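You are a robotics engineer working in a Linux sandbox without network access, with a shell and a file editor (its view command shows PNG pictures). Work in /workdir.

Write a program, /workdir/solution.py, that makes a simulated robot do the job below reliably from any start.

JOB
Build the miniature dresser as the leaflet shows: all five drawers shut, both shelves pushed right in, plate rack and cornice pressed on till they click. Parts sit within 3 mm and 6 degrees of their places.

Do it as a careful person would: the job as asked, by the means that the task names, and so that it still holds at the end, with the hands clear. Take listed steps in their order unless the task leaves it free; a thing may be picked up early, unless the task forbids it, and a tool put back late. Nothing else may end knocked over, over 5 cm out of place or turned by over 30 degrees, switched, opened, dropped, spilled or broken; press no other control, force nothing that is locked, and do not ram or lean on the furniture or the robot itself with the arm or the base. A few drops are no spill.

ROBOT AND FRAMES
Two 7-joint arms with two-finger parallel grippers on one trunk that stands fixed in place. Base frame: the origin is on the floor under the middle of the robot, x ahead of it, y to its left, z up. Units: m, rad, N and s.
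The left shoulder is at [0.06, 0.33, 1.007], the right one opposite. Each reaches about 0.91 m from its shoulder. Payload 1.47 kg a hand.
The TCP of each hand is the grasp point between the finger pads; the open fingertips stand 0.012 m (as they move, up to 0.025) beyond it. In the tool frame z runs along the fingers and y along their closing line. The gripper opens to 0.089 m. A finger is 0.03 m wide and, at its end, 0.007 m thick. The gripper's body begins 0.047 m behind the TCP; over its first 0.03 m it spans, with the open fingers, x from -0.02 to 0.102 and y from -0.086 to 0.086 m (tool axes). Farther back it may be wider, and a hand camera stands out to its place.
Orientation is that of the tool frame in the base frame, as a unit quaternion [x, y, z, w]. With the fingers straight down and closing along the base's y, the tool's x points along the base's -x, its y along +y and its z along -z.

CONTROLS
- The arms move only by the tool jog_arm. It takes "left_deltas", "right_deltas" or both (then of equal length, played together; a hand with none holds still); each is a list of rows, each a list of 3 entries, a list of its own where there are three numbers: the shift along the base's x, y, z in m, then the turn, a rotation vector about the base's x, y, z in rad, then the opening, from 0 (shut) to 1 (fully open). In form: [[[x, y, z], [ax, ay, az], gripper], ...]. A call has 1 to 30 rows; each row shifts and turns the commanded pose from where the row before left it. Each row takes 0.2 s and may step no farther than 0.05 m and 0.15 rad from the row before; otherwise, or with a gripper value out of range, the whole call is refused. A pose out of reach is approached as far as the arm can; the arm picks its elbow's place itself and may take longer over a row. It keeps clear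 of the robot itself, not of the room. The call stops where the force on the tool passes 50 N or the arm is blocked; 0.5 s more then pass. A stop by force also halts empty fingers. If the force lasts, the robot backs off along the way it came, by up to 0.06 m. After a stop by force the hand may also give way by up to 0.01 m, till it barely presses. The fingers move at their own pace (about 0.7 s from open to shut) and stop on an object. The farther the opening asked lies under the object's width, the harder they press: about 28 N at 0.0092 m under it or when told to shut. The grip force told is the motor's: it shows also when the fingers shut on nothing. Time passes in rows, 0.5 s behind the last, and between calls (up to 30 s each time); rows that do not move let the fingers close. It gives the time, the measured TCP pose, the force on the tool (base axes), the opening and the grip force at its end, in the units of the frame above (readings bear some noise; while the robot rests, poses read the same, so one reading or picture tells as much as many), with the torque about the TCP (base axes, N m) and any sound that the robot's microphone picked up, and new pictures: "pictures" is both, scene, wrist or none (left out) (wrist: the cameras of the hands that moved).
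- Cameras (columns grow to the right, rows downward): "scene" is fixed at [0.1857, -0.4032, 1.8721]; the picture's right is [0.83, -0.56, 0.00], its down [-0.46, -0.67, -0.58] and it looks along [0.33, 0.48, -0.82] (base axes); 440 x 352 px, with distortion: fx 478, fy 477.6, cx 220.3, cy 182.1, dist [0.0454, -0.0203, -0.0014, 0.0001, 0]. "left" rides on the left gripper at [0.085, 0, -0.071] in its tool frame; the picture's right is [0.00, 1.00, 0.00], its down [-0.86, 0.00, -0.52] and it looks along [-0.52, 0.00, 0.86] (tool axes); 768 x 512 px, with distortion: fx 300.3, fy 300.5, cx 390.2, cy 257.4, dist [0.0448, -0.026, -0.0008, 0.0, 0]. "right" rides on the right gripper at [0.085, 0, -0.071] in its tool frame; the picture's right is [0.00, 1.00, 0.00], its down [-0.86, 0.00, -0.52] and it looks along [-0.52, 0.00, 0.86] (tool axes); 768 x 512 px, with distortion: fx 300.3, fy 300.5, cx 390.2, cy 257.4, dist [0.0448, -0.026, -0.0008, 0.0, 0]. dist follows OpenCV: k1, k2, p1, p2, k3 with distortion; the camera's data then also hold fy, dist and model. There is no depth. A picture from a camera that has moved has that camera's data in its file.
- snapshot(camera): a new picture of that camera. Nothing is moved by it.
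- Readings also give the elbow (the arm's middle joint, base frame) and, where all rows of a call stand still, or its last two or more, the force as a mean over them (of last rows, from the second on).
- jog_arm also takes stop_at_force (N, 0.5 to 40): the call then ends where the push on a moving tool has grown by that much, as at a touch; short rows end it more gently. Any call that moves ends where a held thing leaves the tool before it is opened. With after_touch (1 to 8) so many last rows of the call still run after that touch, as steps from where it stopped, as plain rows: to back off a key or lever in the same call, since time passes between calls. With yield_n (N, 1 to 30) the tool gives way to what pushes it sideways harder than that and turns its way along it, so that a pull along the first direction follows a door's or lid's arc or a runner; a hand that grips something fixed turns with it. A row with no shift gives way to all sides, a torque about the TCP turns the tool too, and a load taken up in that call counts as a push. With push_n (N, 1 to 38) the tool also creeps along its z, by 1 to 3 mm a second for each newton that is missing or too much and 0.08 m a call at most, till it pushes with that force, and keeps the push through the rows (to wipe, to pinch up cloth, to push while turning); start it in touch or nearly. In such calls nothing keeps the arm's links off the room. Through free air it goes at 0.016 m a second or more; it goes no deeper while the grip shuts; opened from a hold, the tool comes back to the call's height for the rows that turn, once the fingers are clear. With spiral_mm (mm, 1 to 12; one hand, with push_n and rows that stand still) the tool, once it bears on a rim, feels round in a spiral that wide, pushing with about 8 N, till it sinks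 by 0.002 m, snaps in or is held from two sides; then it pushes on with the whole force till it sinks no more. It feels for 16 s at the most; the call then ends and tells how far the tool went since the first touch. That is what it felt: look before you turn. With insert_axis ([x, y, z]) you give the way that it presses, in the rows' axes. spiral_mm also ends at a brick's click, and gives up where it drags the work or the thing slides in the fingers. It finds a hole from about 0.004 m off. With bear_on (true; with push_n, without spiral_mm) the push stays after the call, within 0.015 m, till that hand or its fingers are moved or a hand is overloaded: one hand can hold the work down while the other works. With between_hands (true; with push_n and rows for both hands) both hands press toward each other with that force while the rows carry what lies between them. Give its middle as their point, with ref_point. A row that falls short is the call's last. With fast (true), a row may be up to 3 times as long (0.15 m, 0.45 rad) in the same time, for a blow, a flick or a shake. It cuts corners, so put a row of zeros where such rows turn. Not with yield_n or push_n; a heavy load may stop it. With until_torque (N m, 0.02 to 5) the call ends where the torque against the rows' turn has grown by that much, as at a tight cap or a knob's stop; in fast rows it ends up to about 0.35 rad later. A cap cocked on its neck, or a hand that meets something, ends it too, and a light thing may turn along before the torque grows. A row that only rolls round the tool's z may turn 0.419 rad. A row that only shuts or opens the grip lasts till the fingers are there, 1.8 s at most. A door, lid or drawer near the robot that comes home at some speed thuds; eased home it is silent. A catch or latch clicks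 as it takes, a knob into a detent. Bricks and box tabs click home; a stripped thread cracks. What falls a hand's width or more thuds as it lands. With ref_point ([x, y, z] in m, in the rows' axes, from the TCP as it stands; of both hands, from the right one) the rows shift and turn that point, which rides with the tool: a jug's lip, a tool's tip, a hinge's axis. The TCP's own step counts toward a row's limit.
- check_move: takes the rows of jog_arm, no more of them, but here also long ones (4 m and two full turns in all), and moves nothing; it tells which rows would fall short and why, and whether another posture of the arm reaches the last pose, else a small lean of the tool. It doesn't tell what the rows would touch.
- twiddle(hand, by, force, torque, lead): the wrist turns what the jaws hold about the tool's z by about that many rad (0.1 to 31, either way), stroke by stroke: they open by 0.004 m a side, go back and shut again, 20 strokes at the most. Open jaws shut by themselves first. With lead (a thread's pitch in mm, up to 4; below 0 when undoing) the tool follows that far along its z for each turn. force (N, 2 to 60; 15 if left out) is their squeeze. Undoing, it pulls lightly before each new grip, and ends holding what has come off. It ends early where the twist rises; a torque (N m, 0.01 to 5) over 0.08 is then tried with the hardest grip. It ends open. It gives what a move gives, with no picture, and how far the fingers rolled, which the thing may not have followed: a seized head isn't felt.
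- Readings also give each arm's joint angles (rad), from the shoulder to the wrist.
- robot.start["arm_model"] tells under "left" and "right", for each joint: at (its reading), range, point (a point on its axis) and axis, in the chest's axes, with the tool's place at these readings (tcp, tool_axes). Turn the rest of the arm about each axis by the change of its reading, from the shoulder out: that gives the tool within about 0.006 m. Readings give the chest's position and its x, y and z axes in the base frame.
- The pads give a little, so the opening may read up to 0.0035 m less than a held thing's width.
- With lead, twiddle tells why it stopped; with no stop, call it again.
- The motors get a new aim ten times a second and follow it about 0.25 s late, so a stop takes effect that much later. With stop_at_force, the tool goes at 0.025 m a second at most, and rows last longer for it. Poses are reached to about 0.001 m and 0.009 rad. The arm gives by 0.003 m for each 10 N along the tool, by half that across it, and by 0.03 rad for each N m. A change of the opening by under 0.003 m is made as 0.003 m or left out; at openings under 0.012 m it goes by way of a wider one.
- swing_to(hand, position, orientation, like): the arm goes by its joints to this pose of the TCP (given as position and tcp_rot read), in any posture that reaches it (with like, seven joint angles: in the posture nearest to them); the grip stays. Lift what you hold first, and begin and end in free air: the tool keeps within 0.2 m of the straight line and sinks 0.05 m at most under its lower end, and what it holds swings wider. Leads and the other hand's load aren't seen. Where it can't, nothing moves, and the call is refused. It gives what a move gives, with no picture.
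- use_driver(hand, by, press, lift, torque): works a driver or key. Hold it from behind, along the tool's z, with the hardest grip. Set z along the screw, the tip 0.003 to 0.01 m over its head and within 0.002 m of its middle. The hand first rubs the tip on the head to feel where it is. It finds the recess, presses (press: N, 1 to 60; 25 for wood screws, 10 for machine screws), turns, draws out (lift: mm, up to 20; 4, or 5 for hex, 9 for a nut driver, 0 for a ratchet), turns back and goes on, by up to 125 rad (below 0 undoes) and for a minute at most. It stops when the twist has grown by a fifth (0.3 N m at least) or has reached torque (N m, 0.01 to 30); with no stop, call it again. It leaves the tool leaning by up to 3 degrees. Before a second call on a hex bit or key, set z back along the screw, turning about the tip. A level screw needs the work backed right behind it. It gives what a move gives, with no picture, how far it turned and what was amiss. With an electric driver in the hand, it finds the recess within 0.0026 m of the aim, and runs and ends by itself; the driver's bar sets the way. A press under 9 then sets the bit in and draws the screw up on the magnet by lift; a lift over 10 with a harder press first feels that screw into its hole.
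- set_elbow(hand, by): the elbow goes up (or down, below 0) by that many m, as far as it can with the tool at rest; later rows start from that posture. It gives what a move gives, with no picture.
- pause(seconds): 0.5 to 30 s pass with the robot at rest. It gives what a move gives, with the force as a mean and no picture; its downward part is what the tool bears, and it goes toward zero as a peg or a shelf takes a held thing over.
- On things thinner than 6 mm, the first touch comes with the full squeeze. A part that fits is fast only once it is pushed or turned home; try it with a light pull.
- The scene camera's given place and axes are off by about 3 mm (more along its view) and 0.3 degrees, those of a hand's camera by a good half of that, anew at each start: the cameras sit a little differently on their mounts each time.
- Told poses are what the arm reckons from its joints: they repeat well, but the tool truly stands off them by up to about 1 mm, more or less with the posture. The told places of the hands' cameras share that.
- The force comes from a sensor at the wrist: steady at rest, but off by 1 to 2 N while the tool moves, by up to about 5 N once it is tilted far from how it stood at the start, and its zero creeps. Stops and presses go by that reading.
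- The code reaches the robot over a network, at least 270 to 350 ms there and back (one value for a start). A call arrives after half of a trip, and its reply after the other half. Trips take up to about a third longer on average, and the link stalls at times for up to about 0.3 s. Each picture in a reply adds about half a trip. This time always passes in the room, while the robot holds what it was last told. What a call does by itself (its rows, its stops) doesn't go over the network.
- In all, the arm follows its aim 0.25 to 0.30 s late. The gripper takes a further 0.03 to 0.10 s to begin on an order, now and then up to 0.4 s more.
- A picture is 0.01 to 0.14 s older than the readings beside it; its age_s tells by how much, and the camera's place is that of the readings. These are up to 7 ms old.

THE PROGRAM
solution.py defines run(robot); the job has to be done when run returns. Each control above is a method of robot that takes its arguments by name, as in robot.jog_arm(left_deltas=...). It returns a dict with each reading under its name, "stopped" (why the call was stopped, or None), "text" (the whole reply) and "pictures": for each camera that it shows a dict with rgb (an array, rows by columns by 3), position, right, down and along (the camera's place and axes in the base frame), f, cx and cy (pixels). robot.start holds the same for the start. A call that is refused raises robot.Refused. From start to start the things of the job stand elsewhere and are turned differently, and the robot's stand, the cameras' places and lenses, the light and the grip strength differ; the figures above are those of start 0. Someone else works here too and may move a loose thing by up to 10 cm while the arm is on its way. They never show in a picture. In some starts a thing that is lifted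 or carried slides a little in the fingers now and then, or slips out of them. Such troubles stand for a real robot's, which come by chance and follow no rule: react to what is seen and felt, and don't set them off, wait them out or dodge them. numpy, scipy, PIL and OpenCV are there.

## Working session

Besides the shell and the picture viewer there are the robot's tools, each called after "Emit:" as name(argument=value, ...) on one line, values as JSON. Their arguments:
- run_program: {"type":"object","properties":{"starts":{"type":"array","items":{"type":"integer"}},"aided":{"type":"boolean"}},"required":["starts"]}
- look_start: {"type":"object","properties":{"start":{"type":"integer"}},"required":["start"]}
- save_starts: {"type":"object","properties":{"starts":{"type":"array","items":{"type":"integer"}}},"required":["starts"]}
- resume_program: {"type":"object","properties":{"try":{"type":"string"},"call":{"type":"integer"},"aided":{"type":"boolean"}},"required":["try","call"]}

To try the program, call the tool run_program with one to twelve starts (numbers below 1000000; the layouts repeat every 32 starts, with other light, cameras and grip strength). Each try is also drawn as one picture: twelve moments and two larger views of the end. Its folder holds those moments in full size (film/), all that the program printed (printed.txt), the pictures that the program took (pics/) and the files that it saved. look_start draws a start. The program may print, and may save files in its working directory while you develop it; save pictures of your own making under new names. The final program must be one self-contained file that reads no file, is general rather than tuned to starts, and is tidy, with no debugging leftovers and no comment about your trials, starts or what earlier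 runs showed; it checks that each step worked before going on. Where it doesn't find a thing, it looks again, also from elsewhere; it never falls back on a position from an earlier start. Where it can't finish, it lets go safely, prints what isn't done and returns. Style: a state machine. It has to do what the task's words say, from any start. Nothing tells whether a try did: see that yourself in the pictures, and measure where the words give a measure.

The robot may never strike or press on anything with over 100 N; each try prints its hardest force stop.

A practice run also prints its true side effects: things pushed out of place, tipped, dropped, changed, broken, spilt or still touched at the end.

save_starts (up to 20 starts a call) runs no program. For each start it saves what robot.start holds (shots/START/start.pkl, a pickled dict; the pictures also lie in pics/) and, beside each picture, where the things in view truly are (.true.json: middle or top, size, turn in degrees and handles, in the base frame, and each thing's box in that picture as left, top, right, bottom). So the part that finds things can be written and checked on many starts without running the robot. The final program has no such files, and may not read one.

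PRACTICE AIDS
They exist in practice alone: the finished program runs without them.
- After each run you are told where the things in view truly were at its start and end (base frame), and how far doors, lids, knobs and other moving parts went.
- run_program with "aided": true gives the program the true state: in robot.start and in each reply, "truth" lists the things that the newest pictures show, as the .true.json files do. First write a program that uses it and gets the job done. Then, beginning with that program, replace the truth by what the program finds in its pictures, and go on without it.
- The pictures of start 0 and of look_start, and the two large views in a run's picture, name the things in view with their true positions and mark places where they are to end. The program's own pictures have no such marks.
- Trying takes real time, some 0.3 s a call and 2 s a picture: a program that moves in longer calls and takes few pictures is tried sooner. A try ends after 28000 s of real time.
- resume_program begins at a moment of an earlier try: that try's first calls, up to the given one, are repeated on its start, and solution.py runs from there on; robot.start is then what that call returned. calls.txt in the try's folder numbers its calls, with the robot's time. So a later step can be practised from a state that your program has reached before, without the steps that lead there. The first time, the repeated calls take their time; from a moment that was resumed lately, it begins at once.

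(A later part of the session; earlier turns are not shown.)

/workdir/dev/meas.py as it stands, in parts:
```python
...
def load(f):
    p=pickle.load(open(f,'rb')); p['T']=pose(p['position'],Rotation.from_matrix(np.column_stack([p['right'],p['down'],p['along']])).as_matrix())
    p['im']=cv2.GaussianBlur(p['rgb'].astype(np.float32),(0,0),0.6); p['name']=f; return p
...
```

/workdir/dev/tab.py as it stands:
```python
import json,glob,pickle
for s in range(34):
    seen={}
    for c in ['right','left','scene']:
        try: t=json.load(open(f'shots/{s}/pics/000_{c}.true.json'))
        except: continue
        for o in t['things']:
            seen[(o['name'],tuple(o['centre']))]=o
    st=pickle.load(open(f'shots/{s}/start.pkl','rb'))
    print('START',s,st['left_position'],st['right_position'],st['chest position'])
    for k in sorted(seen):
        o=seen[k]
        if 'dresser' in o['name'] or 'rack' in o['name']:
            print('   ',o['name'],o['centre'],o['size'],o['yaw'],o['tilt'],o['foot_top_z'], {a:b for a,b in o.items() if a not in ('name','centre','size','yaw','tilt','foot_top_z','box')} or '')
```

```bash
cd /workdir && cat dev/lib0.py dev/meas.py dev/m_base.py dev/m_drw.py dev/show.py dev/e4.py
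```

```text
import numpy as np, pickle
from scipy.spatial.transform import Rotation as Rot
CAM_P=np.array([0.085,0,-0.071]); 
CAM_ALONG=np.array([-0.518,0,0.8554]); CAM_RIGHT=np.array([0,1.,0]); CAM_DOWN=np.cross(CAM_ALONG,CAM_RIGHT)
def unit(v):
    v=np.array(v,float); return v/np.linalg.norm(v)
def frame(z,y):
    z=unit(z); y=np.array(y,float); y=unit(y-z*(y@z)); return np.column_stack([np.cross(y,z),y,z])
def cam_pose(eye,target,right=(0,1,0)):
    al=unit(np.array(target)-eye); r=np.array(right,float); r=unit(r-al*(r@al)); d=np.cross(al,r)
    R=np.column_stack([r,d,al])@np.column_stack([CAM_RIGHT,CAM_DOWN,unit(CAM_ALONG)]).T
    return np.array(eye)-R@CAM_P,R
class Bot:
    def __init__(s,robot):
        s.r=robot; s.last=robot.start; s.n=0
        s.grip={h:min(1,robot.start[h+'_gripper_width']/0.0888) for h in('left','right')}
        s.st=dict(robot.start)
    def upd(s,rep):
        s.last=rep; s.st.update(rep); return rep
    def pose(s,h):
        return np.array(s.st[h+'_position']),Rot.from_quat(s.st[h+'_tcp_rot']).as_matrix()
    def go(s,h,p=None,R=None,g=None,step=0.04,turn=0.14,**kw):
        p0,R0=s.pose(h)
        p=p0 if p is None else np.array(p,float); R=R0 if R is None else R
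        if g is not None: s.grip[h]=g
        rv=Rot.from_matrix(R@R0.T).as_rotvec(); d=p-p0
        n=int(max(1,np.ceil(np.linalg.norm(d)/step),np.ceil(np.linalg.norm(rv)/turn)))
        rows=[[list(map(float,d/n)),list(map(float,rv/n)),float(s.grip[h])]]*n
        while rows:
            rep=s.upd(s.r.jog_arm(**{h+'_deltas':rows[:30]},**kw)); rows=rows[30:]
            if rep['stopped']: print('STOP',rep['stopped']); break
        p1,R1=s.pose(h)
        e=np.linalg.norm(p1-p); a=Rot.from_matrix(R1@R.T).magnitude()
        if e>0.002 or a>0.02: print('short',h,np.round(p,3),np.round(e,4),np.round(a,3))
        return rep
    def snap(s,cam,name=None):
        rep=s.r.snapshot(camera=cam); pic=rep['pictures'][cam]
        s.n+=1
        d=dict(pic); d['truth']=rep.get('truth'); d['state']={k:v for k,v in s.st.items() if k not in('pictures','text','arm_model','truth')}
        pickle.dump(d,open(f'p{s.n:03d}_{name or cam}.pkl','wb'))
        return pic
    def look(s,h,eye,target,right=(0,1,0),name=None):
        p,R=cam_pose(np.array(eye,float),target,right); s.go(h,p,R); return s.snap(h,name)
# bundle adjustment of part dimensions (development only)
import pickle,glob,sys
for f in ['10_math','20_shape']: exec(open(f'/workdir/src/{f}.py').read())
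from scipy.optimize import least_squares
def load(f):
    p=pickle.load(open(f,'rb')); p['T']=pose(p['position'],Rotation.from_matrix(np.column_stack([p['right'],p['down'],p['along']])).as_matrix())
    p['im']=cv2.GaussianBlur(p['rgb'].astype(np.float32),(0,0),0.6); p['name']=f; return p
def projc(pic,q):
    x=q[...,0]/q[...,2]; y=q[...,1]/q[...,2]; k1,k2,p1,p2,k3=pic['dist']; r2=x*x+y*y
    s=1+k1*r2+k2*r2*r2+k3*r2**3
    return np.stack([pic['f']*(x*s+2*p1*x*y+p2*(r2+2*x*x))+pic['cx'],pic['fy']*(y*s+p1*(r2+2*y*y)+2*p2*x*y)+pic['cy']],-1)
def measure(pic,C,shape,T,R,others=()):
    M=inv(C)@T; q=apply(M,shape.points); uv=projc(pic,q)
    ok=(q[:,2]>0.02)&(np.hypot(q[:,0],q[:,1])<1.4*q[:,2])&(uv[:,0]>8)&(uv[:,0]<760)&(uv[:,1]>8)&(uv[:,1]<(pic.get('vmax',305)))
    ok&=~shape.hides(inv(M)[:3,3],shape.points)
    for s2,T2 in others: ok&=~s2.hides((inv(T2)@C)[:3,3],apply(inv(T2)@T,shape.points))
    i=np.flatnonzero(ok); uv=uv[i]
    if len(i)==0: return i,uv,uv,np.zeros(0)
    t=projc(pic,apply(M,shape.points[i]+shape.dirs[i]*1e-4))-uv; L=np.linalg.norm(t,axis=1,keepdims=True); t/=L; n=t[:,::-1]*[-1,1]
    s=np.arange(-R-1.5,R+1.51,0.5)
    prof=0
    for a in(-1.5,0,1.5):
        g=(uv[:,None]+n[:,None]*s[:,None]+t[:,None]*a).astype(np.float32)
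        prof=prof+cv2.remap(pic['im'],g[...,0],g[...,1],cv2.INTER_CUBIC)/3
    g=np.linalg.norm(prof[:,2:]-prof[:,:-2],axis=2); s=s[1:-1]
    pk=(g[:,1:-1]>=g[:,2:])&(g[:,1:-1]>g[:,:-2])
    sc=np.where(pk,np.minimum(g[:,1:-1],25)*np.exp(-0.5*(s[1:-1]/(0.6*R))**2),0); k=sc.argmax(1)+1; r=np.arange(len(i))
    a,b,c=g[r,k-1],g[r,k],g[r,k+1]; d=s[k]+0.25*(a-c)/np.minimum(a-2*b+c,-1e-6)
    w=np.clip((b-3)/12,0,1)*(sc.max(1)>0)
    # crowded
    crowd=np.zeros(len(i),bool)
    for a_,b_ in cKDTree(uv).query_pairs(4.0):
        dn=abs((uv[a_]-uv[b_])@n[a_])
        if 0.3<dn<2.6 and abs(t[a_]@t[b_])>0.95: crowd[a_]=crowd[b_]=True
    w=w*np.where(crowd,0.15,1)*(L[:,0]*20>1.0)
    return i,uv+n*np.clip(d,-R-1,R+1)[:,None],n,w
def pts_of(shape,solids):
    sp=shape.spots; return np.array([solids[k][0][a]*(1-s)+solids[k][0][b]*s for k,a,b,s in sp])*MM
def ba(objs,pics,par,free,radii=(6,4,3,2,2),camfix=None,pp=0.0004,verbose=True):
    """objs: list of dict(build,T,views,dof); pics: list; one camera offset per pic['cam']"""
    par=dict(par); cams=sorted({p['cam'] for p in pics}); cam={c:np.zeros(6) for c in cams} if camfix is None else dict(camfix)
    per=np.zeros((len(pics),6))
    for R in radii:
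        shapes=[Shape(o['build'](par)) for o in objs]
        obs=[]
        for oi,(o,sh) in enumerate(zip(objs,shapes)):
            for v in o['views']:
                C=nudge(nudge(pics[v]['T'],cam[pics[v]['cam']]),per[v])
                oth=[(s2,o2['T']) for o2,s2 in zip(objs,shapes) if o2 is not o and v in o2.get('hides',o2['views'])]
                obs.append((oi,v)+measure(pics[v],C,sh,o['T'],R,oth))
        P0=[sh.points for sh in shapes]; dP=[]
        for o,sh in zip(objs,shapes):
            dP.append(np.array([(pts_of(sh,o['build']({**par,f:par[f]+0.01}))-sh.points)/0.01 for f in free]).reshape(len(free),len(sh.points),3))
        nf,no,nc=len(free),len(objs),len(cams)
        def unpack(x): return x[:nf],x[nf:nf+6*no].reshape(-1,6)*[MM,MM,MM,.01,.01,.01],x[nf+6*no:nf+6*no+6*nc].reshape(-1,6)*[MM,MM,MM,.01,.01,.01],x[nf+6*no+6*nc:].reshape(-1,6)*[MM,MM,MM,.01,.01,.01]
        def res(x,raw=False):
            dp,do,dc,dv=unpack(x); out=[]
            P=[P0[k]+np.tensordot(dp,dP[k],1) for k in range(no)]
            Cs=[inv(nudge(nudge(p['T'],cam[p['cam']]+dc[cams.index(p['cam'])]),per[v]+dv[v])) for v,p in enumerate(pics)]
            Ts=[nudge(o['T'],do[k]) for k,o in enumerate(objs)]
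            for oi,v,i,m,n,w in obs:
                r=((projc(pics[v],apply(Cs[v]@Ts[oi],P[oi][i]))-m)*n).sum(1)
                out.append(r[w>0.5] if raw else np.sqrt(w)*r/np.sqrt(1+np.abs(r)/(R/5)))
            if raw: return np.concatenate(out)
            out.append(dp*0.3)
            for k,o in enumerate(objs):
                if o.get('flat',True): out.append((Ts[k][:3,2]-o['T'][:3,2])/1e-4)
                if 'z' in o: out.append([(Ts[k][2,3]-o['z'])/0.0002])
            for k,c in enumerate(cams): out.append((cam[c]+dc[k])/np.array([.002]*3+[.003]*3)*1.5)
            out.append(((per+dv)/np.array([pp]*3+[pp*2.5]*3)).ravel()*1.5)
            return np.concatenate(out)
        x=least_squares(res,np.zeros(nf+6*no+6*nc+6*len(pics)),max_nfev=6,diff_step=None).x
        r=res(x,True); dp,do,dc,dv=unpack(x)
        for f,d in zip(free,dp): par[f]+=d
        for k,o in enumerate(objs): o['T']=nudge(o['T'],do[k])
        for k,c in enumerate(cams): cam[c]=cam[c]+dc[k]
        per=per+dv
        if verbose: print(R,len(r),'mad',np.round(1.48*np.median(np.abs(r)),3))
    print({f:round(float(par[f]),2) for f in free})
    for c in cams: print(c,np.round(cam[c]*1000,2))
    for o in objs: print(np.round(o['T'][:3,3],4),round(heading(o['T'][:3,0])/DEG,2))
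    print('per-view rms',np.round(per.std(0)*1000,2))
    for v,p in enumerate(pics): p['C']=nudge(nudge(p['T'],cam[p['cam']]),per[v])
    return par,cam
def overlay(pic,items,sc=3,C=None,pad=15,size=None):
    C=pic.get('C',pic['T']) if C is None else C; U=[]
    for sh,T in items:
        M=inv(C)@T; ok=~sh.hides(inv(M)[:3,3],sh.points); U.append(projc(pic,apply(M,sh.points[ok])))
    U=np.vstack(U); lo=np.clip(U.min(0)-pad,0,[760,500]).astype(int); hi=np.clip(U.max(0)+pad,8,[768,512]).astype(int)
    if size: sc=min(size[0]/(hi[0]-lo[0]),size[1]/(hi[1]-lo[1]))
    im=cv2.resize(pic['rgb'][lo[1]:hi[1],lo[0]:hi[0]],None,fx=sc,fy=sc,interpolation=cv2.INTER_CUBIC)
    for u in (U-lo+0.5)*sc-0.5: cv2.circle(im,(int(u[0]*16),int(u[1]*16)),14,(255,0,0),-1,cv2.LINE_AA,4)
    im=np.ascontiguousarray(im[::-1,::-1])
    if size:
        o=np.zeros((size[1],size[0],3),np.uint8); o[:im.shape[0],:im.shape[1]]=im[:size[1],:size[0]]; im=o
    return im
def sheet(ims,cols,out='/workdir/dev/v/a.png'):
    ims=list(ims)
    while len(ims)%cols: ims.append(ims[0]*0)
    cv2.imwrite(out,np.vstack([np.hstack(ims[i:i+cols]) for i in range(0,len(ims),cols)])[...,::-1])
exec(open('/workdir/dev/meas.py').read())
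def base(p):
    g=p; G,Y='green','yellow'
    f,b=g['f'],g['b']; z0=g['tz']; H=g['H']; W=g['TW']
    s=[(box(-g['sx0'],g['sx0'],g['tf'],g['tb'],z0,H),Y)]
    half=[(box(g['sx0'],g['sx1'],g['tf'],g['sy0'],z0,H),Y),(box(g['sx0'],g['sx1'],g['sy1'],g['tb'],z0,H),Y),(box(g['sx1'],W,g['tf'],g['tb'],z0,H),Y),
          (box(g['xi'],g['xo'],f,b,0,z0),G),(box(g['d0'],g['d1'],f,b-3,g['z4'],g['z5']),G)]
    s+=half+[(mirrored(a),c) for a,c in half]
    xi=g['xi']
    s+=[(box(-xi,xi,f,b-3,g['z1'],g['z2']),G),(box(-xi,xi,f,b-3,g['z3'],g['z4']),G),(box(-xi,xi,f,f+4,g['z5'],z0),G),(box(-g['c'],g['c'],f,b-3,g['z2'],g['z3']),G),
        (box(-xi,xi,b-3,b,g['zb'],z0),G),(box(-xi,xi,g['kf'],g['kf']+3,g['kz'],g['z1']),G)]
    return s
par=dict(f=-22.5,b=23.5,tz=64,H=70,TW=68,tf=-25.5,tb=25.5,sx0=59.3,sx1=63.7,sy0=0.5,sy1=18.9,xi=60,xo=64,d0=19,d1=22,z1=11,z2=14,z3=41,z4=44,z5=61,c=1.5,zb=4,kf=-20.5,kz=4)
if __name__=='__main__':
    fs=sorted(glob.glob('runs/005_start19/p*.pkl')); pics=[load(fs[i]) for i in [0,1,2,3,4,5,6,7,14,17,18]]
    for p in pics: p['cam']='right'
    o=dict(build=base,T=upright(0.521,0.025,0.73,-83*DEG),views=range(len(pics)),z=0.73)
    par,cam=ba([o],pics,par,[k for k in par if k not in('tb',)])
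    sh=Shape(base(par))
    sheet([overlay(pics[i],[(sh,o['T'])],size=(760,400)) for i in (0,3,7,8)],2)
exec(open('/workdir/dev/meas.py').read())
def prism(r,y,z,n=8): return np.array([(r*np.cos(a),y,z+r*np.sin(a)) for a in (np.arange(n)+0.5)*2*np.pi/n])
def drawer(g,W,H):
    w=g[W]; h=g[H]; D=g['D']; t=g['t']; c='beige'; yb=D-g['cl']
    s=[(box(-w,w,0,g['tf'],0,h),c),(box(w-t,w,g['tf'],yb,0,h),c),(box(-w,-w+t,g['tf'],yb,0,h),c),(box(-w+t,w-t,g['tf'],yb,0,2.5),c),
       (hull(box(-w,w,yb,yb,0,h)[[0,1,4,5]],box(-w+g['cx'],w-g['cx'],D,D,g['cz0'],h-g['cz1'])[[0,1,4,5]]),c),
       (box(-w+t,w-t,D-g['tb'],yb,2.5,h),c),
       (hull(prism(1.2,0,h/2),prism(1.2,-3,h/2)),'k'),(hull(prism(1.8,-3,h/2),prism(2.5,-4.3,h/2),prism(1.3,-6,h/2)),'k')]
    return s
par=dict(W1=28.9,H1=26.3,W2=18.6,H2=16.3,D=43,t=3,tf=3,tb=3.1,cl=3,cx=1.2,cz0=1,cz1=1)
if __name__=='__main__':
    fs=sorted(glob.glob('runs/005_start19/p*.pkl')); idx=[0,1,2,4,5,6,7,8,10,19,20,21,22,23]; pics=[load(fs[i]) for i in idx]
    for p,i in zip(pics,idx): p['cam']='right' if i<19 else 'left'
    import m_base
    objs=[dict(build=lambda g:m_base.base({**m_base.par,'zb':11,'sx0':58.75,'sx1':63.25,'sy0':.25,'sy1':18.75}),T=upright(0.5208,0.0256,0.73,-82.62*DEG),views=range(7),hides=range(14),z=0.73)]
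    for x,y,a,k in [(0.544,0.244,121,1),(0.541,0.153,24,1),(0.637,0.234,125,2),(0.624,0.161,88,2)]:
        objs.append(dict(build=lambda g,k=k:drawer(g,f'W{k}',f'H{k}'),T=upright(x,y,0.73,a*DEG)@shift(y=-0.0185),views=range(len(pics)),z=0.73))
    par,cam=ba(objs,pics,par,[k for k in par if k!='tb'],radii=(4,3,2,2))
    sheet([overlay(pics[i],[(Shape(objs[k]['build'](par)),objs[k]['T'])],size=(500,400)) for i,k in ((10,1),(11,2),(12,1),(13,4),(3,2),(6,2))],3)
import sys,pickle,glob,numpy as np,cv2
# usage: show.py out scale cols crop(x0,y0,x1,y1|-) files...
out,sc,cols,crop=sys.argv[1],float(sys.argv[2]),int(sys.argv[3]),sys.argv[4]
ims=[]
for f in sys.argv[5:]:
    im=pickle.load(open(f,'rb'))['rgb'] if f.endswith('pkl') else cv2.imread(f)[...,::-1]
    if crop!='-':
        x0,y0,x1,y1=map(int,crop.split(',')); im=im[y0:y1,x0:x1]
    im=np.ascontiguousarray(im[::-1,::-1])
    im=cv2.resize(im,None,fx=sc,fy=sc,interpolation=cv2.INTER_CUBIC)
    cv2.putText(im,f.split('/')[-1],(3,14),0,0.45,(255,255,0),1)
    ims.append(im)
while len(ims)%cols: ims.append(ims[0]*0)
cv2.imwrite(out,np.vstack([np.hstack(ims[i:i+cols]) for i in range(0,len(ims),cols)])[...,::-1])
import time
def run(robot):
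    np.set_printoptions(precision=4,suppress=True,linewidth=150)
    b=Bot(robot); st=robot.start
    arms={h:Arm(st['arm_model'][h],st['chest position']) for h in('left','right')}
    def T_of(h): p,R=b.pose(h); return pose(p,R)
    def best(h,T,near=None):
        a=arms[h]; q=a.postures(T,1*DEG); R,el,wr,_=a.frames(q)
        c=-el[:,2]*10+3*np.maximum(0,0.5-a.slack(q))+0.1*np.abs(q-b.st[h+'_joint angles']).sum(1)+20*np.maximum(0,el[:,1]-0.4)
        return q[c.argmin()]
    def swing(h,T):
        q=best(h,T); t0=b.st['time']
        rep=b.upd(robot.swing_to(hand=h,position=T[:3,3].tolist(),orientation=Rotation.from_matrix(T[:3,:3]).as_quat().tolist(),like=q.tolist()))
        print('swing',h,round(rep['time']-t0,1),rep['stopped'],'dq',np.array(rep[h+'_joint angles'])-q,offset(T,T_of(h))*1000)
        return rep
    def look(h,c,az,el,d,name,aim=0.0,flip=1):
        a=az*DEG; e=el*DEG
        v=np.array([np.cos(a)*np.cos(e),np.sin(a)*np.cos(e),-np.sin(e)])
        eye=c-v*d; e2=e-aim*DEG*flip
        v2=np.array([np.cos(a)*np.cos(e2),np.sin(a)*np.cos(e2),-np.sin(e2)])
        p,R=cam_pose(eye,eye+v2,flip*np.array((-np.sin(a),np.cos(a),0)))
        swing(h,pose(p,R)); b.snap(h,name)
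    down=lambda x,y,z,yaw: pose((x,y,z),axes(-EZ,level(yaw*DEG)))
    rep=swing('right',down(0.45,-0.15,1.0,120)); print(rep['text']); 
    for i in range(3):
        b.upd(robot.pause(seconds=0.5)); print(offset(down(0.45,-0.15,1.0,120),T_of('right'))*1000)
    print({k:v for k,v in robot.check_move(right_deltas=[[[0.1,0,0],[0,0,0],1]]).items()})
    h='right'
    for T in [down(0.6,-0.1,0.95,120),down(0.6,-0.1,0.88,120),down(0.6,-0.1,0.95,200),down(0.5,0.0,0.95,270),turned_about(down(0.5,-0.1,0.95,270),(0.5,-0.1,0.95),-EY*1.0),down(0.52,0.06,0.9,186)]:
        T0=T_of(h); q0=np.array(b.st[h+'_joint angles'])
        tr,ok=arms[h].follow(q0,[blend(T0,T,s) for s in np.linspace(0,1,15)[1:]])
        b.go(h,T[:3,3],T[:3,:3]); print('jog',ok,tr[0,-1],np.array(b.st[h+'_joint angles'])-tr[0,-1],offset(T,T_of(h))*1000)
        for i in range(2):
            b.upd(robot.pause(seconds=0.5)); print('   ',offset(T,T_of(h))*1000,np.array(b.st[h+'_joint angles'])-tr[0,-1])
    b.go(h,g=0.7)
    b.go(h,[0.52,0.06,0.759]); b.snap(h,'pre')
    rep=b.go(h,g=0.0); print(rep['text'])
    b.snap(h,'hold')
    b.go(h,[0.52,0.06,0.95])
    swing(h,down(0.50,-0.08,1.03,180))
    b.snap(h,'hold')
    c=np.array([0.5,-0.08,1.02])
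    look('left',c,-60,20,0.25,'corn',0)
    look('left',c,-60,0,0.2,'corn',10)
    look('left',c,-50,-25,0.2,'corn',10)
    for yaw in (210,255,300,345):
        swing(h,down(0.50,-0.08,1.03,yaw)); b.snap('left','corn')
    look('left',c+[0,0,0.12],-60,0,0.3,'hand',10)
    for yaw in (300,255,210):
        swing(h,down(0.50,-0.08,1.03,yaw)); b.snap('left','hand')
    b.snap('scene')
```

View /workdir/start0/pics/000_scene.png

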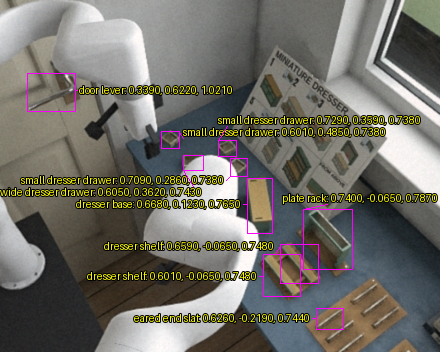

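```bash
cd /workdir && python3 dev/tab.py | head -60; cat shots/0/pics/*scene.true.json | head -c 3500; ls runs/005_start19 runs/006_start0 runs/007_start0 runs/004_start0
```

```text
START 0 [0.4245, 0.2549, 1.0814] [0.3813, -0.0886, 1.0912] [0.0001, -0.0001, 1.0071]
    dresser base [0.668, 0.123, 0.765] [0.136, 0.051, 0.07] 61.0 0 [0.73, 0.8] 
    dresser cornice [0.52, 0.06, 0.739] [0.14, 0.034, 0.019] 96.0 0 [0.73, 0.749] 
    dresser shelf [0.601, -0.065, 0.748] [0.121, 0.024, 0.011] -90.0 0 [0.743, 0.754] 
    dresser shelf [0.659, -0.065, 0.748] [0.121, 0.024, 0.011] -90.0 0 [0.743, 0.754] 
    plate rack [0.74, -0.065, 0.787] [0.128, 0.028, 0.102] -90.0 0 [0.736, 0.838] 
    small dresser drawer [0.601, 0.485, 0.738] [0.037, 0.049, 0.016] 13.0 0 [0.73, 0.746] 
    small dresser drawer [0.709, 0.286, 0.738] [0.037, 0.049, 0.016] -167.0 0 [0.73, 0.746] 
    small dresser drawer [0.729, 0.359, 0.738] [0.037, 0.049, 0.016] 89.0 0 [0.73, 0.746] 
    wide dresser drawer [0.586, 0.257, 0.743] [0.058, 0.049, 0.026] 56.0 0 [0.73, 0.756] 
    wide dresser drawer [0.605, 0.362, 0.743] [0.058, 0.049, 0.026] -33.0 0 [0.73, 0.756] 
START 1 [0.3666, 0.1378, 1.0769] [0.4344, -0.1608, 1.035] [0.0, 0.0, 1.007]
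    dresser base [0.571, -0.049, 0.765] [0.136, 0.051, 0.07] 175.0 0 [0.73, 0.8] 
    dresser cornice [0.568, 0.051, 0.739] [0.14, 0.034, 0.019] -174.0 0 [0.73, 0.749] 
    dresser shelf [0.601, -0.165, 0.748] [0.121, 0.024, 0.011] -90.0 0 [0.743, 0.754] 
    dresser shelf [0.659, -0.165, 0.748] [0.121, 0.024, 0.011] -90.0 0 [0.743, 0.754] 
    plate rack [0.729, -0.092, 0.748] [0.128, 0.028, 0.102] -76.0 88 [0.73, 0.765] 
    small dresser drawer [0.649, 0.223, 0.738] [0.037, 0.049, 0.016] 142.0 0 [0.73, 0.746] 
    small dresser drawer [0.656, 0.344, 0.738] [0.037, 0.049, 0.016] -143.0 0 [0.73, 0.746] 
    small dresser drawer [0.708, 0.071, 0.738] [0.037, 0.049, 0.016] 110.0 0 [0.73, 0.746] 
    wide dresser drawer [0.55, 0.236, 0.743] [0.058, 0.049, 0.026] 159.0 0 [0.73, 0.756] 
    wide dresser drawer [0.569, 0.141, 0.743] [0.058, 0.049, 0.026] 114.0 0 [0.73, 0.756] 
START 2 [0.4104, 0.2142, 1.0945] [0.4423, -0.1362, 1.0292] [0.0, -0.0, 1.0071]
    dresser base [0.676, 0.045, 0.765] [0.136, 0.051, 0.07] 6.0 0 [0.73, 0.8] 
    dresser cornice [0.551, -0.099, 0.739] [0.14, 0.034, 0.019] -92.0 0 [0.73, 0.749] 
    dresser shelf [0.601, -0.165, 0.748] [0.121, 0.024, 0.011] -90.0 0 [0.743, 0.754] 
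    dresser shelf [0.659, -0.165, 0.748] [0.121, 0.024, 0.011] -90.0 0 [0.743, 0.754] 
    plate rack [0.74, -0.165, 0.787] [0.128, 0.028, 0.102] -90.0 0 [0.736, 0.838] 
    small dresser drawer [0.672, 0.231, 0.738] [0.037, 0.049, 0.016] 153.0 0 [0.73, 0.746] 
    small dresser drawer [0.679, 0.34, 0.738] [0.037, 0.049, 0.016] -92.0 0 [0.73, 0.746] 
    small dresser drawer [0.728, 0.154, 0.738] [0.037, 0.049, 0.016] 4.0 0 [0.73, 0.746] 
    wide dresser drawer [0.588, 0.329, 0.743] [0.058, 0.049, 0.026] -88.0 0 [0.73, 0.756] 
    wide dresser drawer [0.6, 0.147, 0.743] [0.058, 0.049, 0.026] -109.0 0 [0.73, 0.756] 
START 3 [0.4932, 0.4165, 1.0538] [0.456, -0.083, 1.0282] [-0.0001, -0.0001, 1.0069]
    dresser base [0.686, 0.096, 0.765] [0.136, 0.051, 0.07] 136.0 0 [0.73, 0.8] 
    dresser cornice [0.593, -0.064, 0.739] [0.14, 0.034, 0.019] -98.0 0 [0.73, 0.749] 
    dresser shelf [0.655, -0.065, 0.748] [0.121, 0.024, 0.011] -87.0 0 [0.743, 0.754] 
    dresser shelf [0.709, -0.065, 0.748] [0.121, 0.024, 0.011] -90.0 0 [0.743, 0.754] 
    plate rack [0.79, -0.065, 0.787] [0.128, 0.028, 0.102] -90.0 0 [0.736, 0.838] 
    small dresser drawer [0.648, 0.215, 0.738] [0.037, 0.049, 0.016] -84.0 0 [0.73, 0.746] 
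    small dresser drawer [0.673, 0.351, 0.738] [0.037, 0.049, 0.016] -35.0 0 [0.73, 0.746] 
    small dresser drawer [0.776, 0.375, 0.738] [0.037, 0.049, 0.016] -119.0 0 [0.73, 0.746] 
    wide dresser drawer [0.594, 0.296, 0.743] [0.058, 0.049, 0.026] -67.0 0 [0.73, 0.756] 
    wide dresser drawer [0.649, 0.457, 0.743] [0.058, 0.049, 0.026] 178.0 0 [0.73, 0.756] 
START 4 [0.359, 0.1563, 1.1032] [0.4396, -0.1444, 1.0456] [0.0001, -0.0, 1.007]
    dresser base [0.591, 0.026, 0.765] [0.136, 0.051, 0.07] 10.0 0 [0.73, 0.8] 
    dresser cornice [0.52, -0.161, 0.739] [0.14, 0.034, 0.019] 109.0 0 [0.73, 0.749] 
    dresser shelf [0.601, -0.165, 0.748] [0.121, 0.024, 0.011] -90.0 0 [0.743, 0.754] 
    dresser shelf [0.659, -0.165, 0.748] [0.121, 0.024, 0.011] -90.0 0 [0.743, 0.754] 
    plate rack [0.754, -0.166, 0.764] [0.128, 0.028, 0.102] -45.0 70 [0.733, 0.795] 
    small dresser drawer [0.604, 0.139, 0.738] [0.037, 0.049, 0.016] 122.0 0 [0.73, 0.746] 
    small dresser drawer [0.683, 0.349, 0.738] [0.037, 0.049, 0.016] 70.0 0 [0.73, 0.746] 
    small dresser drawer [0.694, 0.221, 0.738] [0.037, 0.049, 0.016] 14.0 0 [0.73, 0.746] 
    wide dresser drawer [0.559, 0.317, 0.743] [0.058, 0.049, 0.026] 32.0 0 [0.73, 0.756] 
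    wide dresser drawer [0.598, 0.22, 0.743] [0.058, 0.049, 0.026] -105.0 0 [0.73, 0.756] 
START 5 [0.4328, 0.2513, 1.0188] [0.4341, -0.1592, 1.0161] [-0.0, -0.0, 1.0071]
    dresser base [0.583, 0.04, 0.765] [0.136, 0.051, 0.07] 158.0 0 [0.73, 0.8] 
    dresser cornice [0.533, -0.122, 0.739] [0.14, 0.034, 0.019] -99.0 0 [0.73, 0.749] 
    dresser shelf [0.598, -0.115, 0.748] [0.121, 0.024, 0.011] -90.0 0 [0.743, 0.754] 
    dresser shelf [0.659, -0.115, 0.748] [0.121, 0.024, 0.011] -90.0 0 [0.743, 0.754] 
{"time_s": 0.0, "things": [{"name": "dresser base", "centre": [0.668, 0.123, 0.765], "size": [0.136, 0.051, 0.07], "yaw": 61.0, "tilt": 0, "foot_top_z": [0.73, 0.8], "box": [247, 178, 272, 233]}, {"name": "small dresser drawer", "centre": [0.601, 0.485, 0.738], "size": [0.037, 0.049, 0.016], "yaw": 13.0, "tilt": 0, "foot_top_z": [0.73, 0.746], "box": [161, 131, 179, 148]}, {"name": "small dresser drawer", "centre": [0.729, 0.359, 0.738], "size": [0.037, 0.049, 0.016], "yaw": 89.0, "tilt": 0, "foot_top_z": [0.73, 0.746], "box": [218, 140, 236, 156]}, {"name": "small dresser drawer", "centre": [0.709, 0.286, 0.738], "size": [0.037, 0.049, 0.016], "yaw": -167.0, "tilt": 0, "foot_top_z": [0.73, 0.746], "box": [230, 158, 247, 176]}, {"name": "wide dresser drawer", "centre": [0.605, 0.362, 0.743], "size": [0.058, 0.049, 0.026], "yaw": -33.0, "tilt": 0, "foot_top_z": [0.73, 0.756], "box": [183, 155, 203, 170]}, {"name": "wide dresser drawer", "centre": [0.586, 0.257, 0.743], "size": [0.058, 0.049, 0.026], "yaw": 56.0, "tilt": 0, "foot_top_z": [0.73, 0.756]}, {"name": "dresser shelf", "centre": [0.601, -0.065, 0.748], "size": [0.121, 0.024, 0.011], "yaw": -90.0, "tilt": 0, "foot_top_z": [0.743, 0.754], "box": [263, 254, 300, 296]}, {"name": "dresser shelf", "centre": [0.659, -0.065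, 0.748], "size": [0.121, 0.024, 0.011], "yaw": -90.0, "tilt": 0, "foot_top_z": [0.743, 0.754], "box": [280, 244, 318, 283]}, {"name": "plate rack", "centre": [0.74, -0.065, 0.787], "size": [0.128, 0.028, 0.102], "yaw": -90.0, "tilt": 0, "foot_top_z": [0.736, 0.838], "box": [303, 209, 352, 269]}, {"name": "dresser cornice", "centre": [0.52, 0.06, 0.739], "size": [0.14, 0.034, 0.019], "yaw": 96.0, "tilt": 0, "foot_top_z": [0.73, 0.749]}, {"name": "door lever", "centre": [0.339, 0.622, 1.021], "handles": [[0.308, 0.544, 1.022]], "moves": "turns", "axis": [0.0, -1.0, 0.0], "pivot": [0.378, 0.602, 1.02], "now": -0.0, "shut_open": [0.0, 40.0], "box": [27, 73, 75, 111]}, {"name": "eared end slat", "centre": [0.626, -0.219, 0.744], "size": [0.003, 0.08, 0.019], "yaw": -90.0, "tilt": 0, "foot_top_z": [0.735, 0.754], "box": [316, 308, 343, 329]}]}runs/004_start0:
calls.txt
film
film.png
p001_leaf.pkl
p002_scene.pkl
p003_leaf.pkl
p004_leaf.pkl
p005_leaf.pkl
p006_leaf.pkl
pics
printed.txt
solution.py

runs/005_start19:
calls.txt
film
film.png
p001_base.pkl
p002_base.pkl
p003_base.pkl
p004_base.pkl
p005_base.pkl
p006_base.pkl
p007_top.pkl
p008_rack.pkl
p009_rack.pkl
p010_rack.pkl
p011_rack.pkl
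p012_shelf.pkl
p013_shelf.pkl
p014_shelf.pkl
p015_shelf.pkl
p016_shelf.pkl
p017_corn.pkl
p018_corn.pkl
p019_corn.pkl
p020_drw.pkl
p021_drw.pkl
p022_drw.pkl
p023_drw.pkl
p024_drw.pkl
pics
printed.txt
solution.py

runs/006_start0:
calls.txt
film
film.png
p001_rack.pkl
p002_rack.pkl
p003_rack.pkl
p004_rack.pkl
p005_rack.pkl
p006_rack.pkl
p007_hold.pkl
p008_hold.pkl
p009_corn.pkl
p010_corn.pkl
p011_corn.pkl
p012_corn.pkl
p013_corn.pkl
p014_corn.pkl
p015_corn.pkl
p016_corn.pkl
p017_corn.pkl
p018_corn.pkl
pics
printed.txt
solution.py

runs/007_start0:
calls.txt
film
film.png
p001_pre.pkl
p002_hold.pkl
p003_hold.pkl
p004_corn.pkl
p005_corn.pkl
p006_corn.pkl
p007_corn.pkl
p008_corn.pkl
p009_corn.pkl
p010_corn.pkl
p011_hand.pkl
p012_hand.pkl
p013_hand.pkl
p014_hand.pkl
p015_scene.pkl
pics
printed.txt
solution.pyTraceback (most recent call last):
  File "/workdir/dev/tab.py", line 10, in <module>
    print('START',s,st['left_position'],st['right_position'],st['chest position'])
    ~~~~~^^^^^^^^^^^^^^^^^^^^^^^^^^^^^^^^^^^^^^^^^^^^^^^^^^^^^^^^^^^^^^^^^^^^^^^^^
BrokenPipeError: [Errno 32] Broken pipe
```

```bash
cd /workdir && python3 dev/show.py dev/v/a.png 1.0 2 - runs/005_start19/p008*.pkl runs/005_start19/p009*.pkl runs/005_start19/p012*.pkl runs/005_start19/p014*.pkl && python3 dev/show.py dev/v/b.png 1.0 2 - runs/006_start0/p001*.pkl runs/006_start0/p003*.pkl runs/005_start19/p017*.pkl runs/005_start19/p021*.pkl && python3 dev/show.py dev/v/c.png 1.3 1 - runs/004_start0/p004*.pkl
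```

```text
(no output)
```

View /workdir/dev/v/a.png

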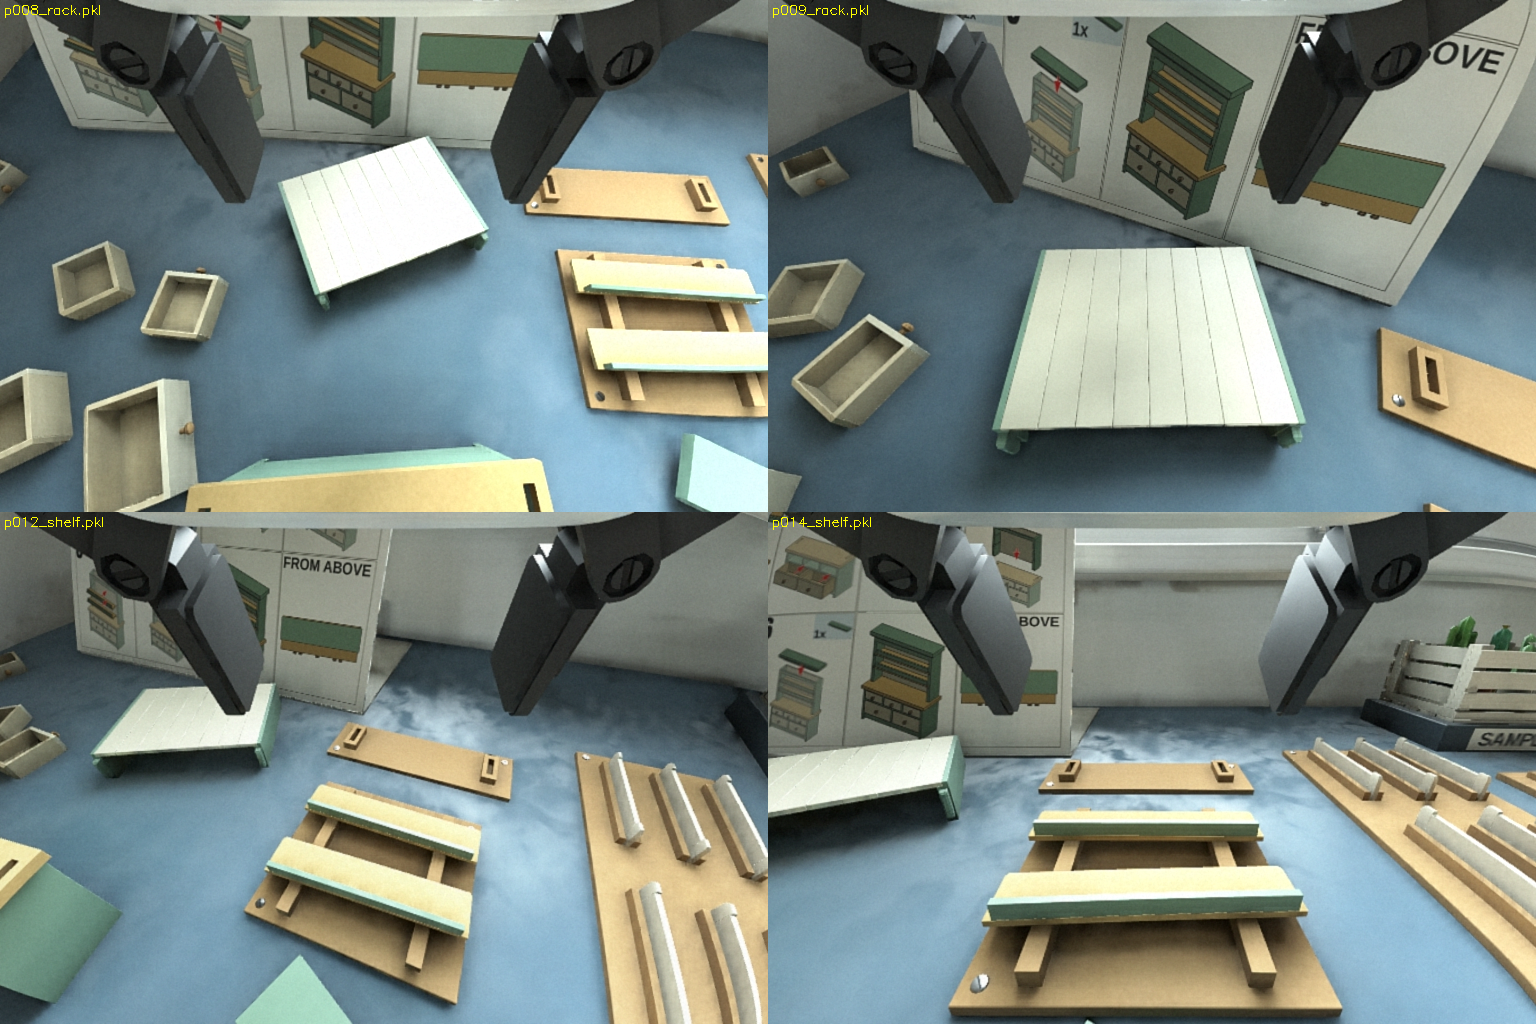

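View /workdir/dev/v/b.png

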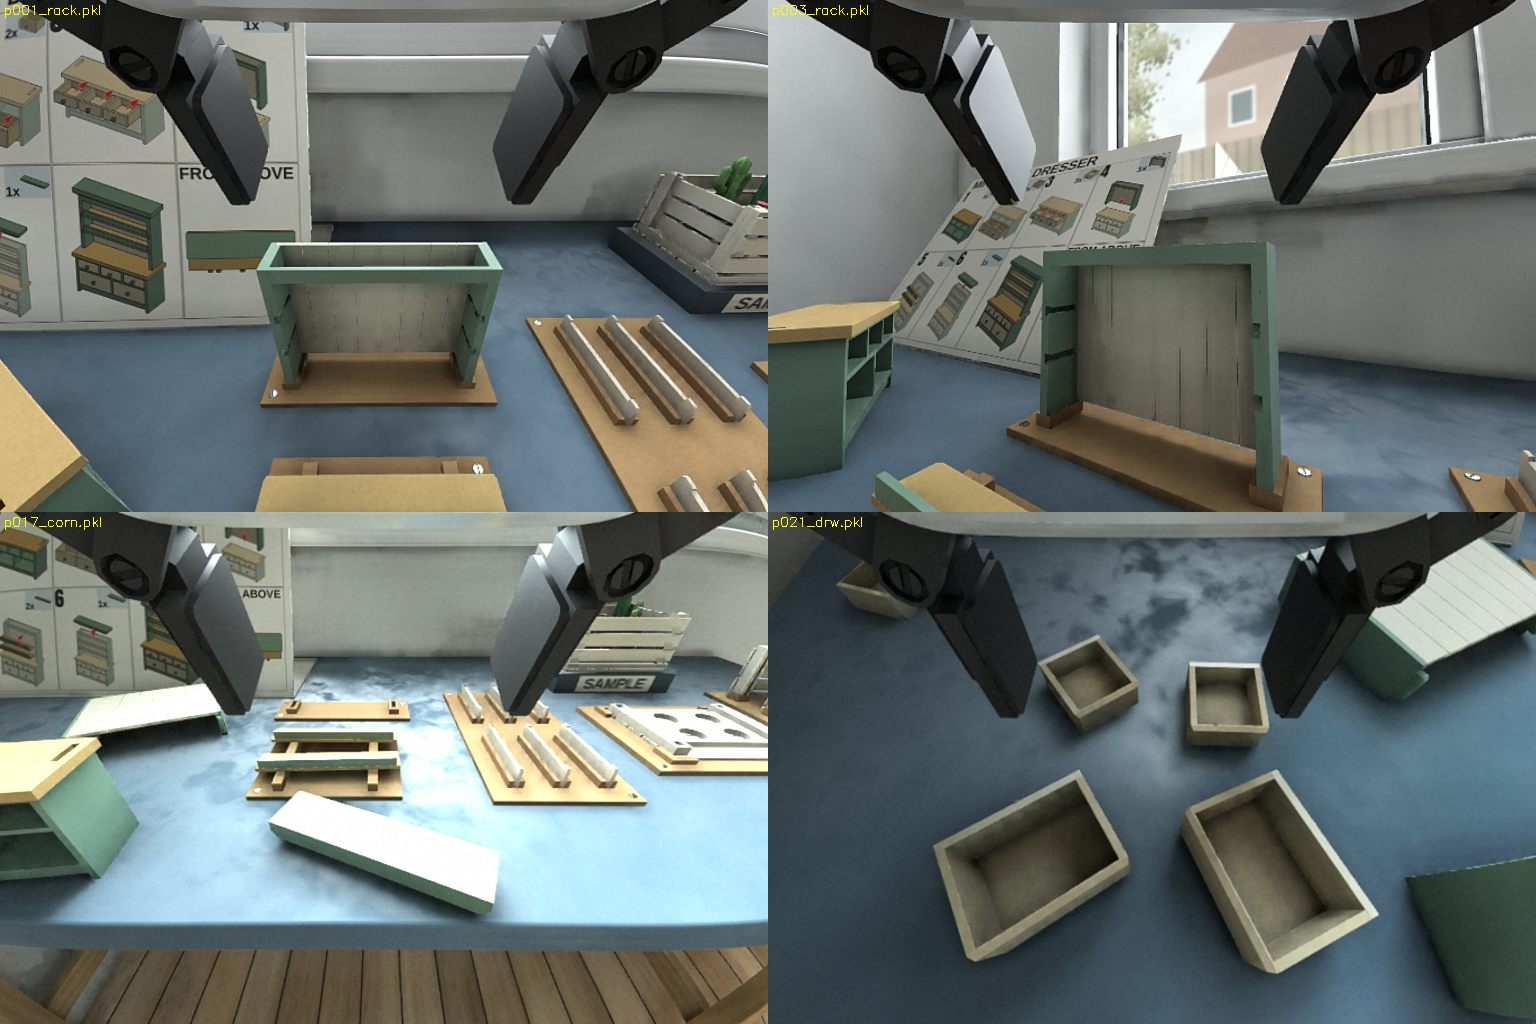

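View /workdir/dev/v/c.png

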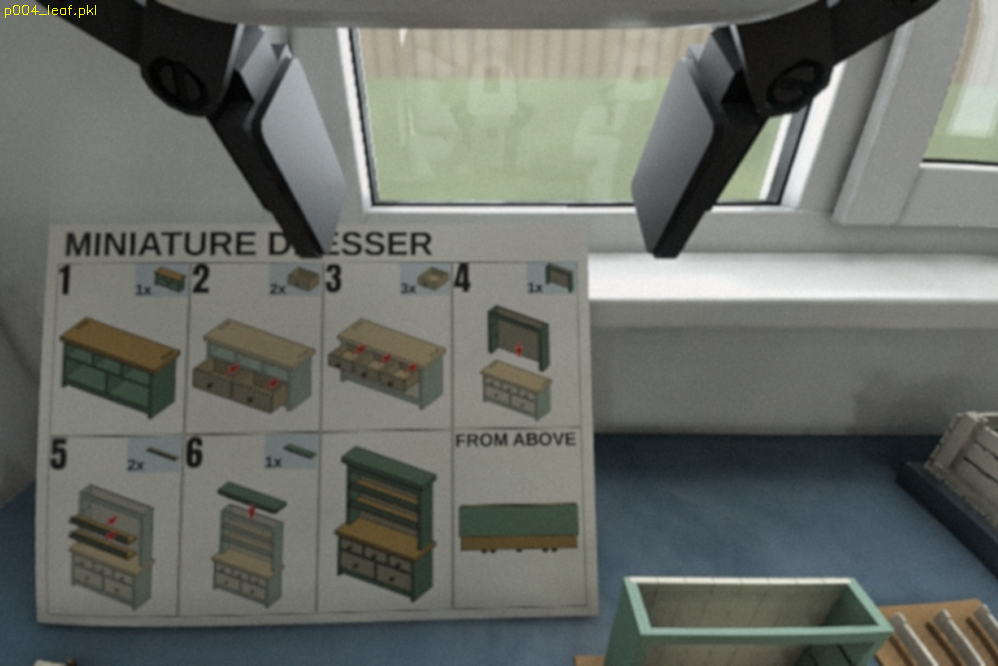

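```bash
cd /workdir && cat > dev/z.py <<'E'
import sys,pickle,numpy as np,cv2
# z.py out gamma scale x0 y0 x1 y1 files : zoom with brightening, unrotated, with grid
out=sys.argv[1]; g=float(sys.argv[2]); sc=float(sys.argv[3]); x0,y0,x1,y1=map(int,sys.argv[4:8])
ims=[]
for f in sys.argv[8:]:
    im=pickle.load(open(f,'rb'))['rgb'] if f.endswith('pkl') else cv2.imread(f)[...,::-1]
    im=(255*(im[y0:y1,x0:x1]/255.)**g).astype(np.uint8)
    im=cv2.resize(im,None,fx=sc,fy=sc,interpolation=cv2.INTER_CUBIC)
    for x in range((x0//20+1)*20,x1,20): cv2.putText(im,str(x),(int((x-x0+.5)*sc)-12,12),0,0.4,(255,0,0),1); cv2.line(im,(int((x-x0+.5)*sc),14),(int((x-x0+.5)*sc),22),(255,0,0))
    for y in range((y0//20+1)*20,y1,20): cv2.putText(im,str(y),(10,int((y-y0+.5)*sc)+4),0,0.4,(255,0,0),1); cv2.line(im,(0,int((y-y0+.5)*sc)),(8,int((y-y0+.5)*sc)),(255,0,0))
    ims.append(im)
cv2.imwrite(out,np.hstack(ims)[...,::-1])
E
python3 dev/z.py dev/v/a.png 0.5 3.5 480 295 700 512 runs/005_start19/p008*.pkl runs/005_start19/p017*.pkl
```

```text
(no output)
```

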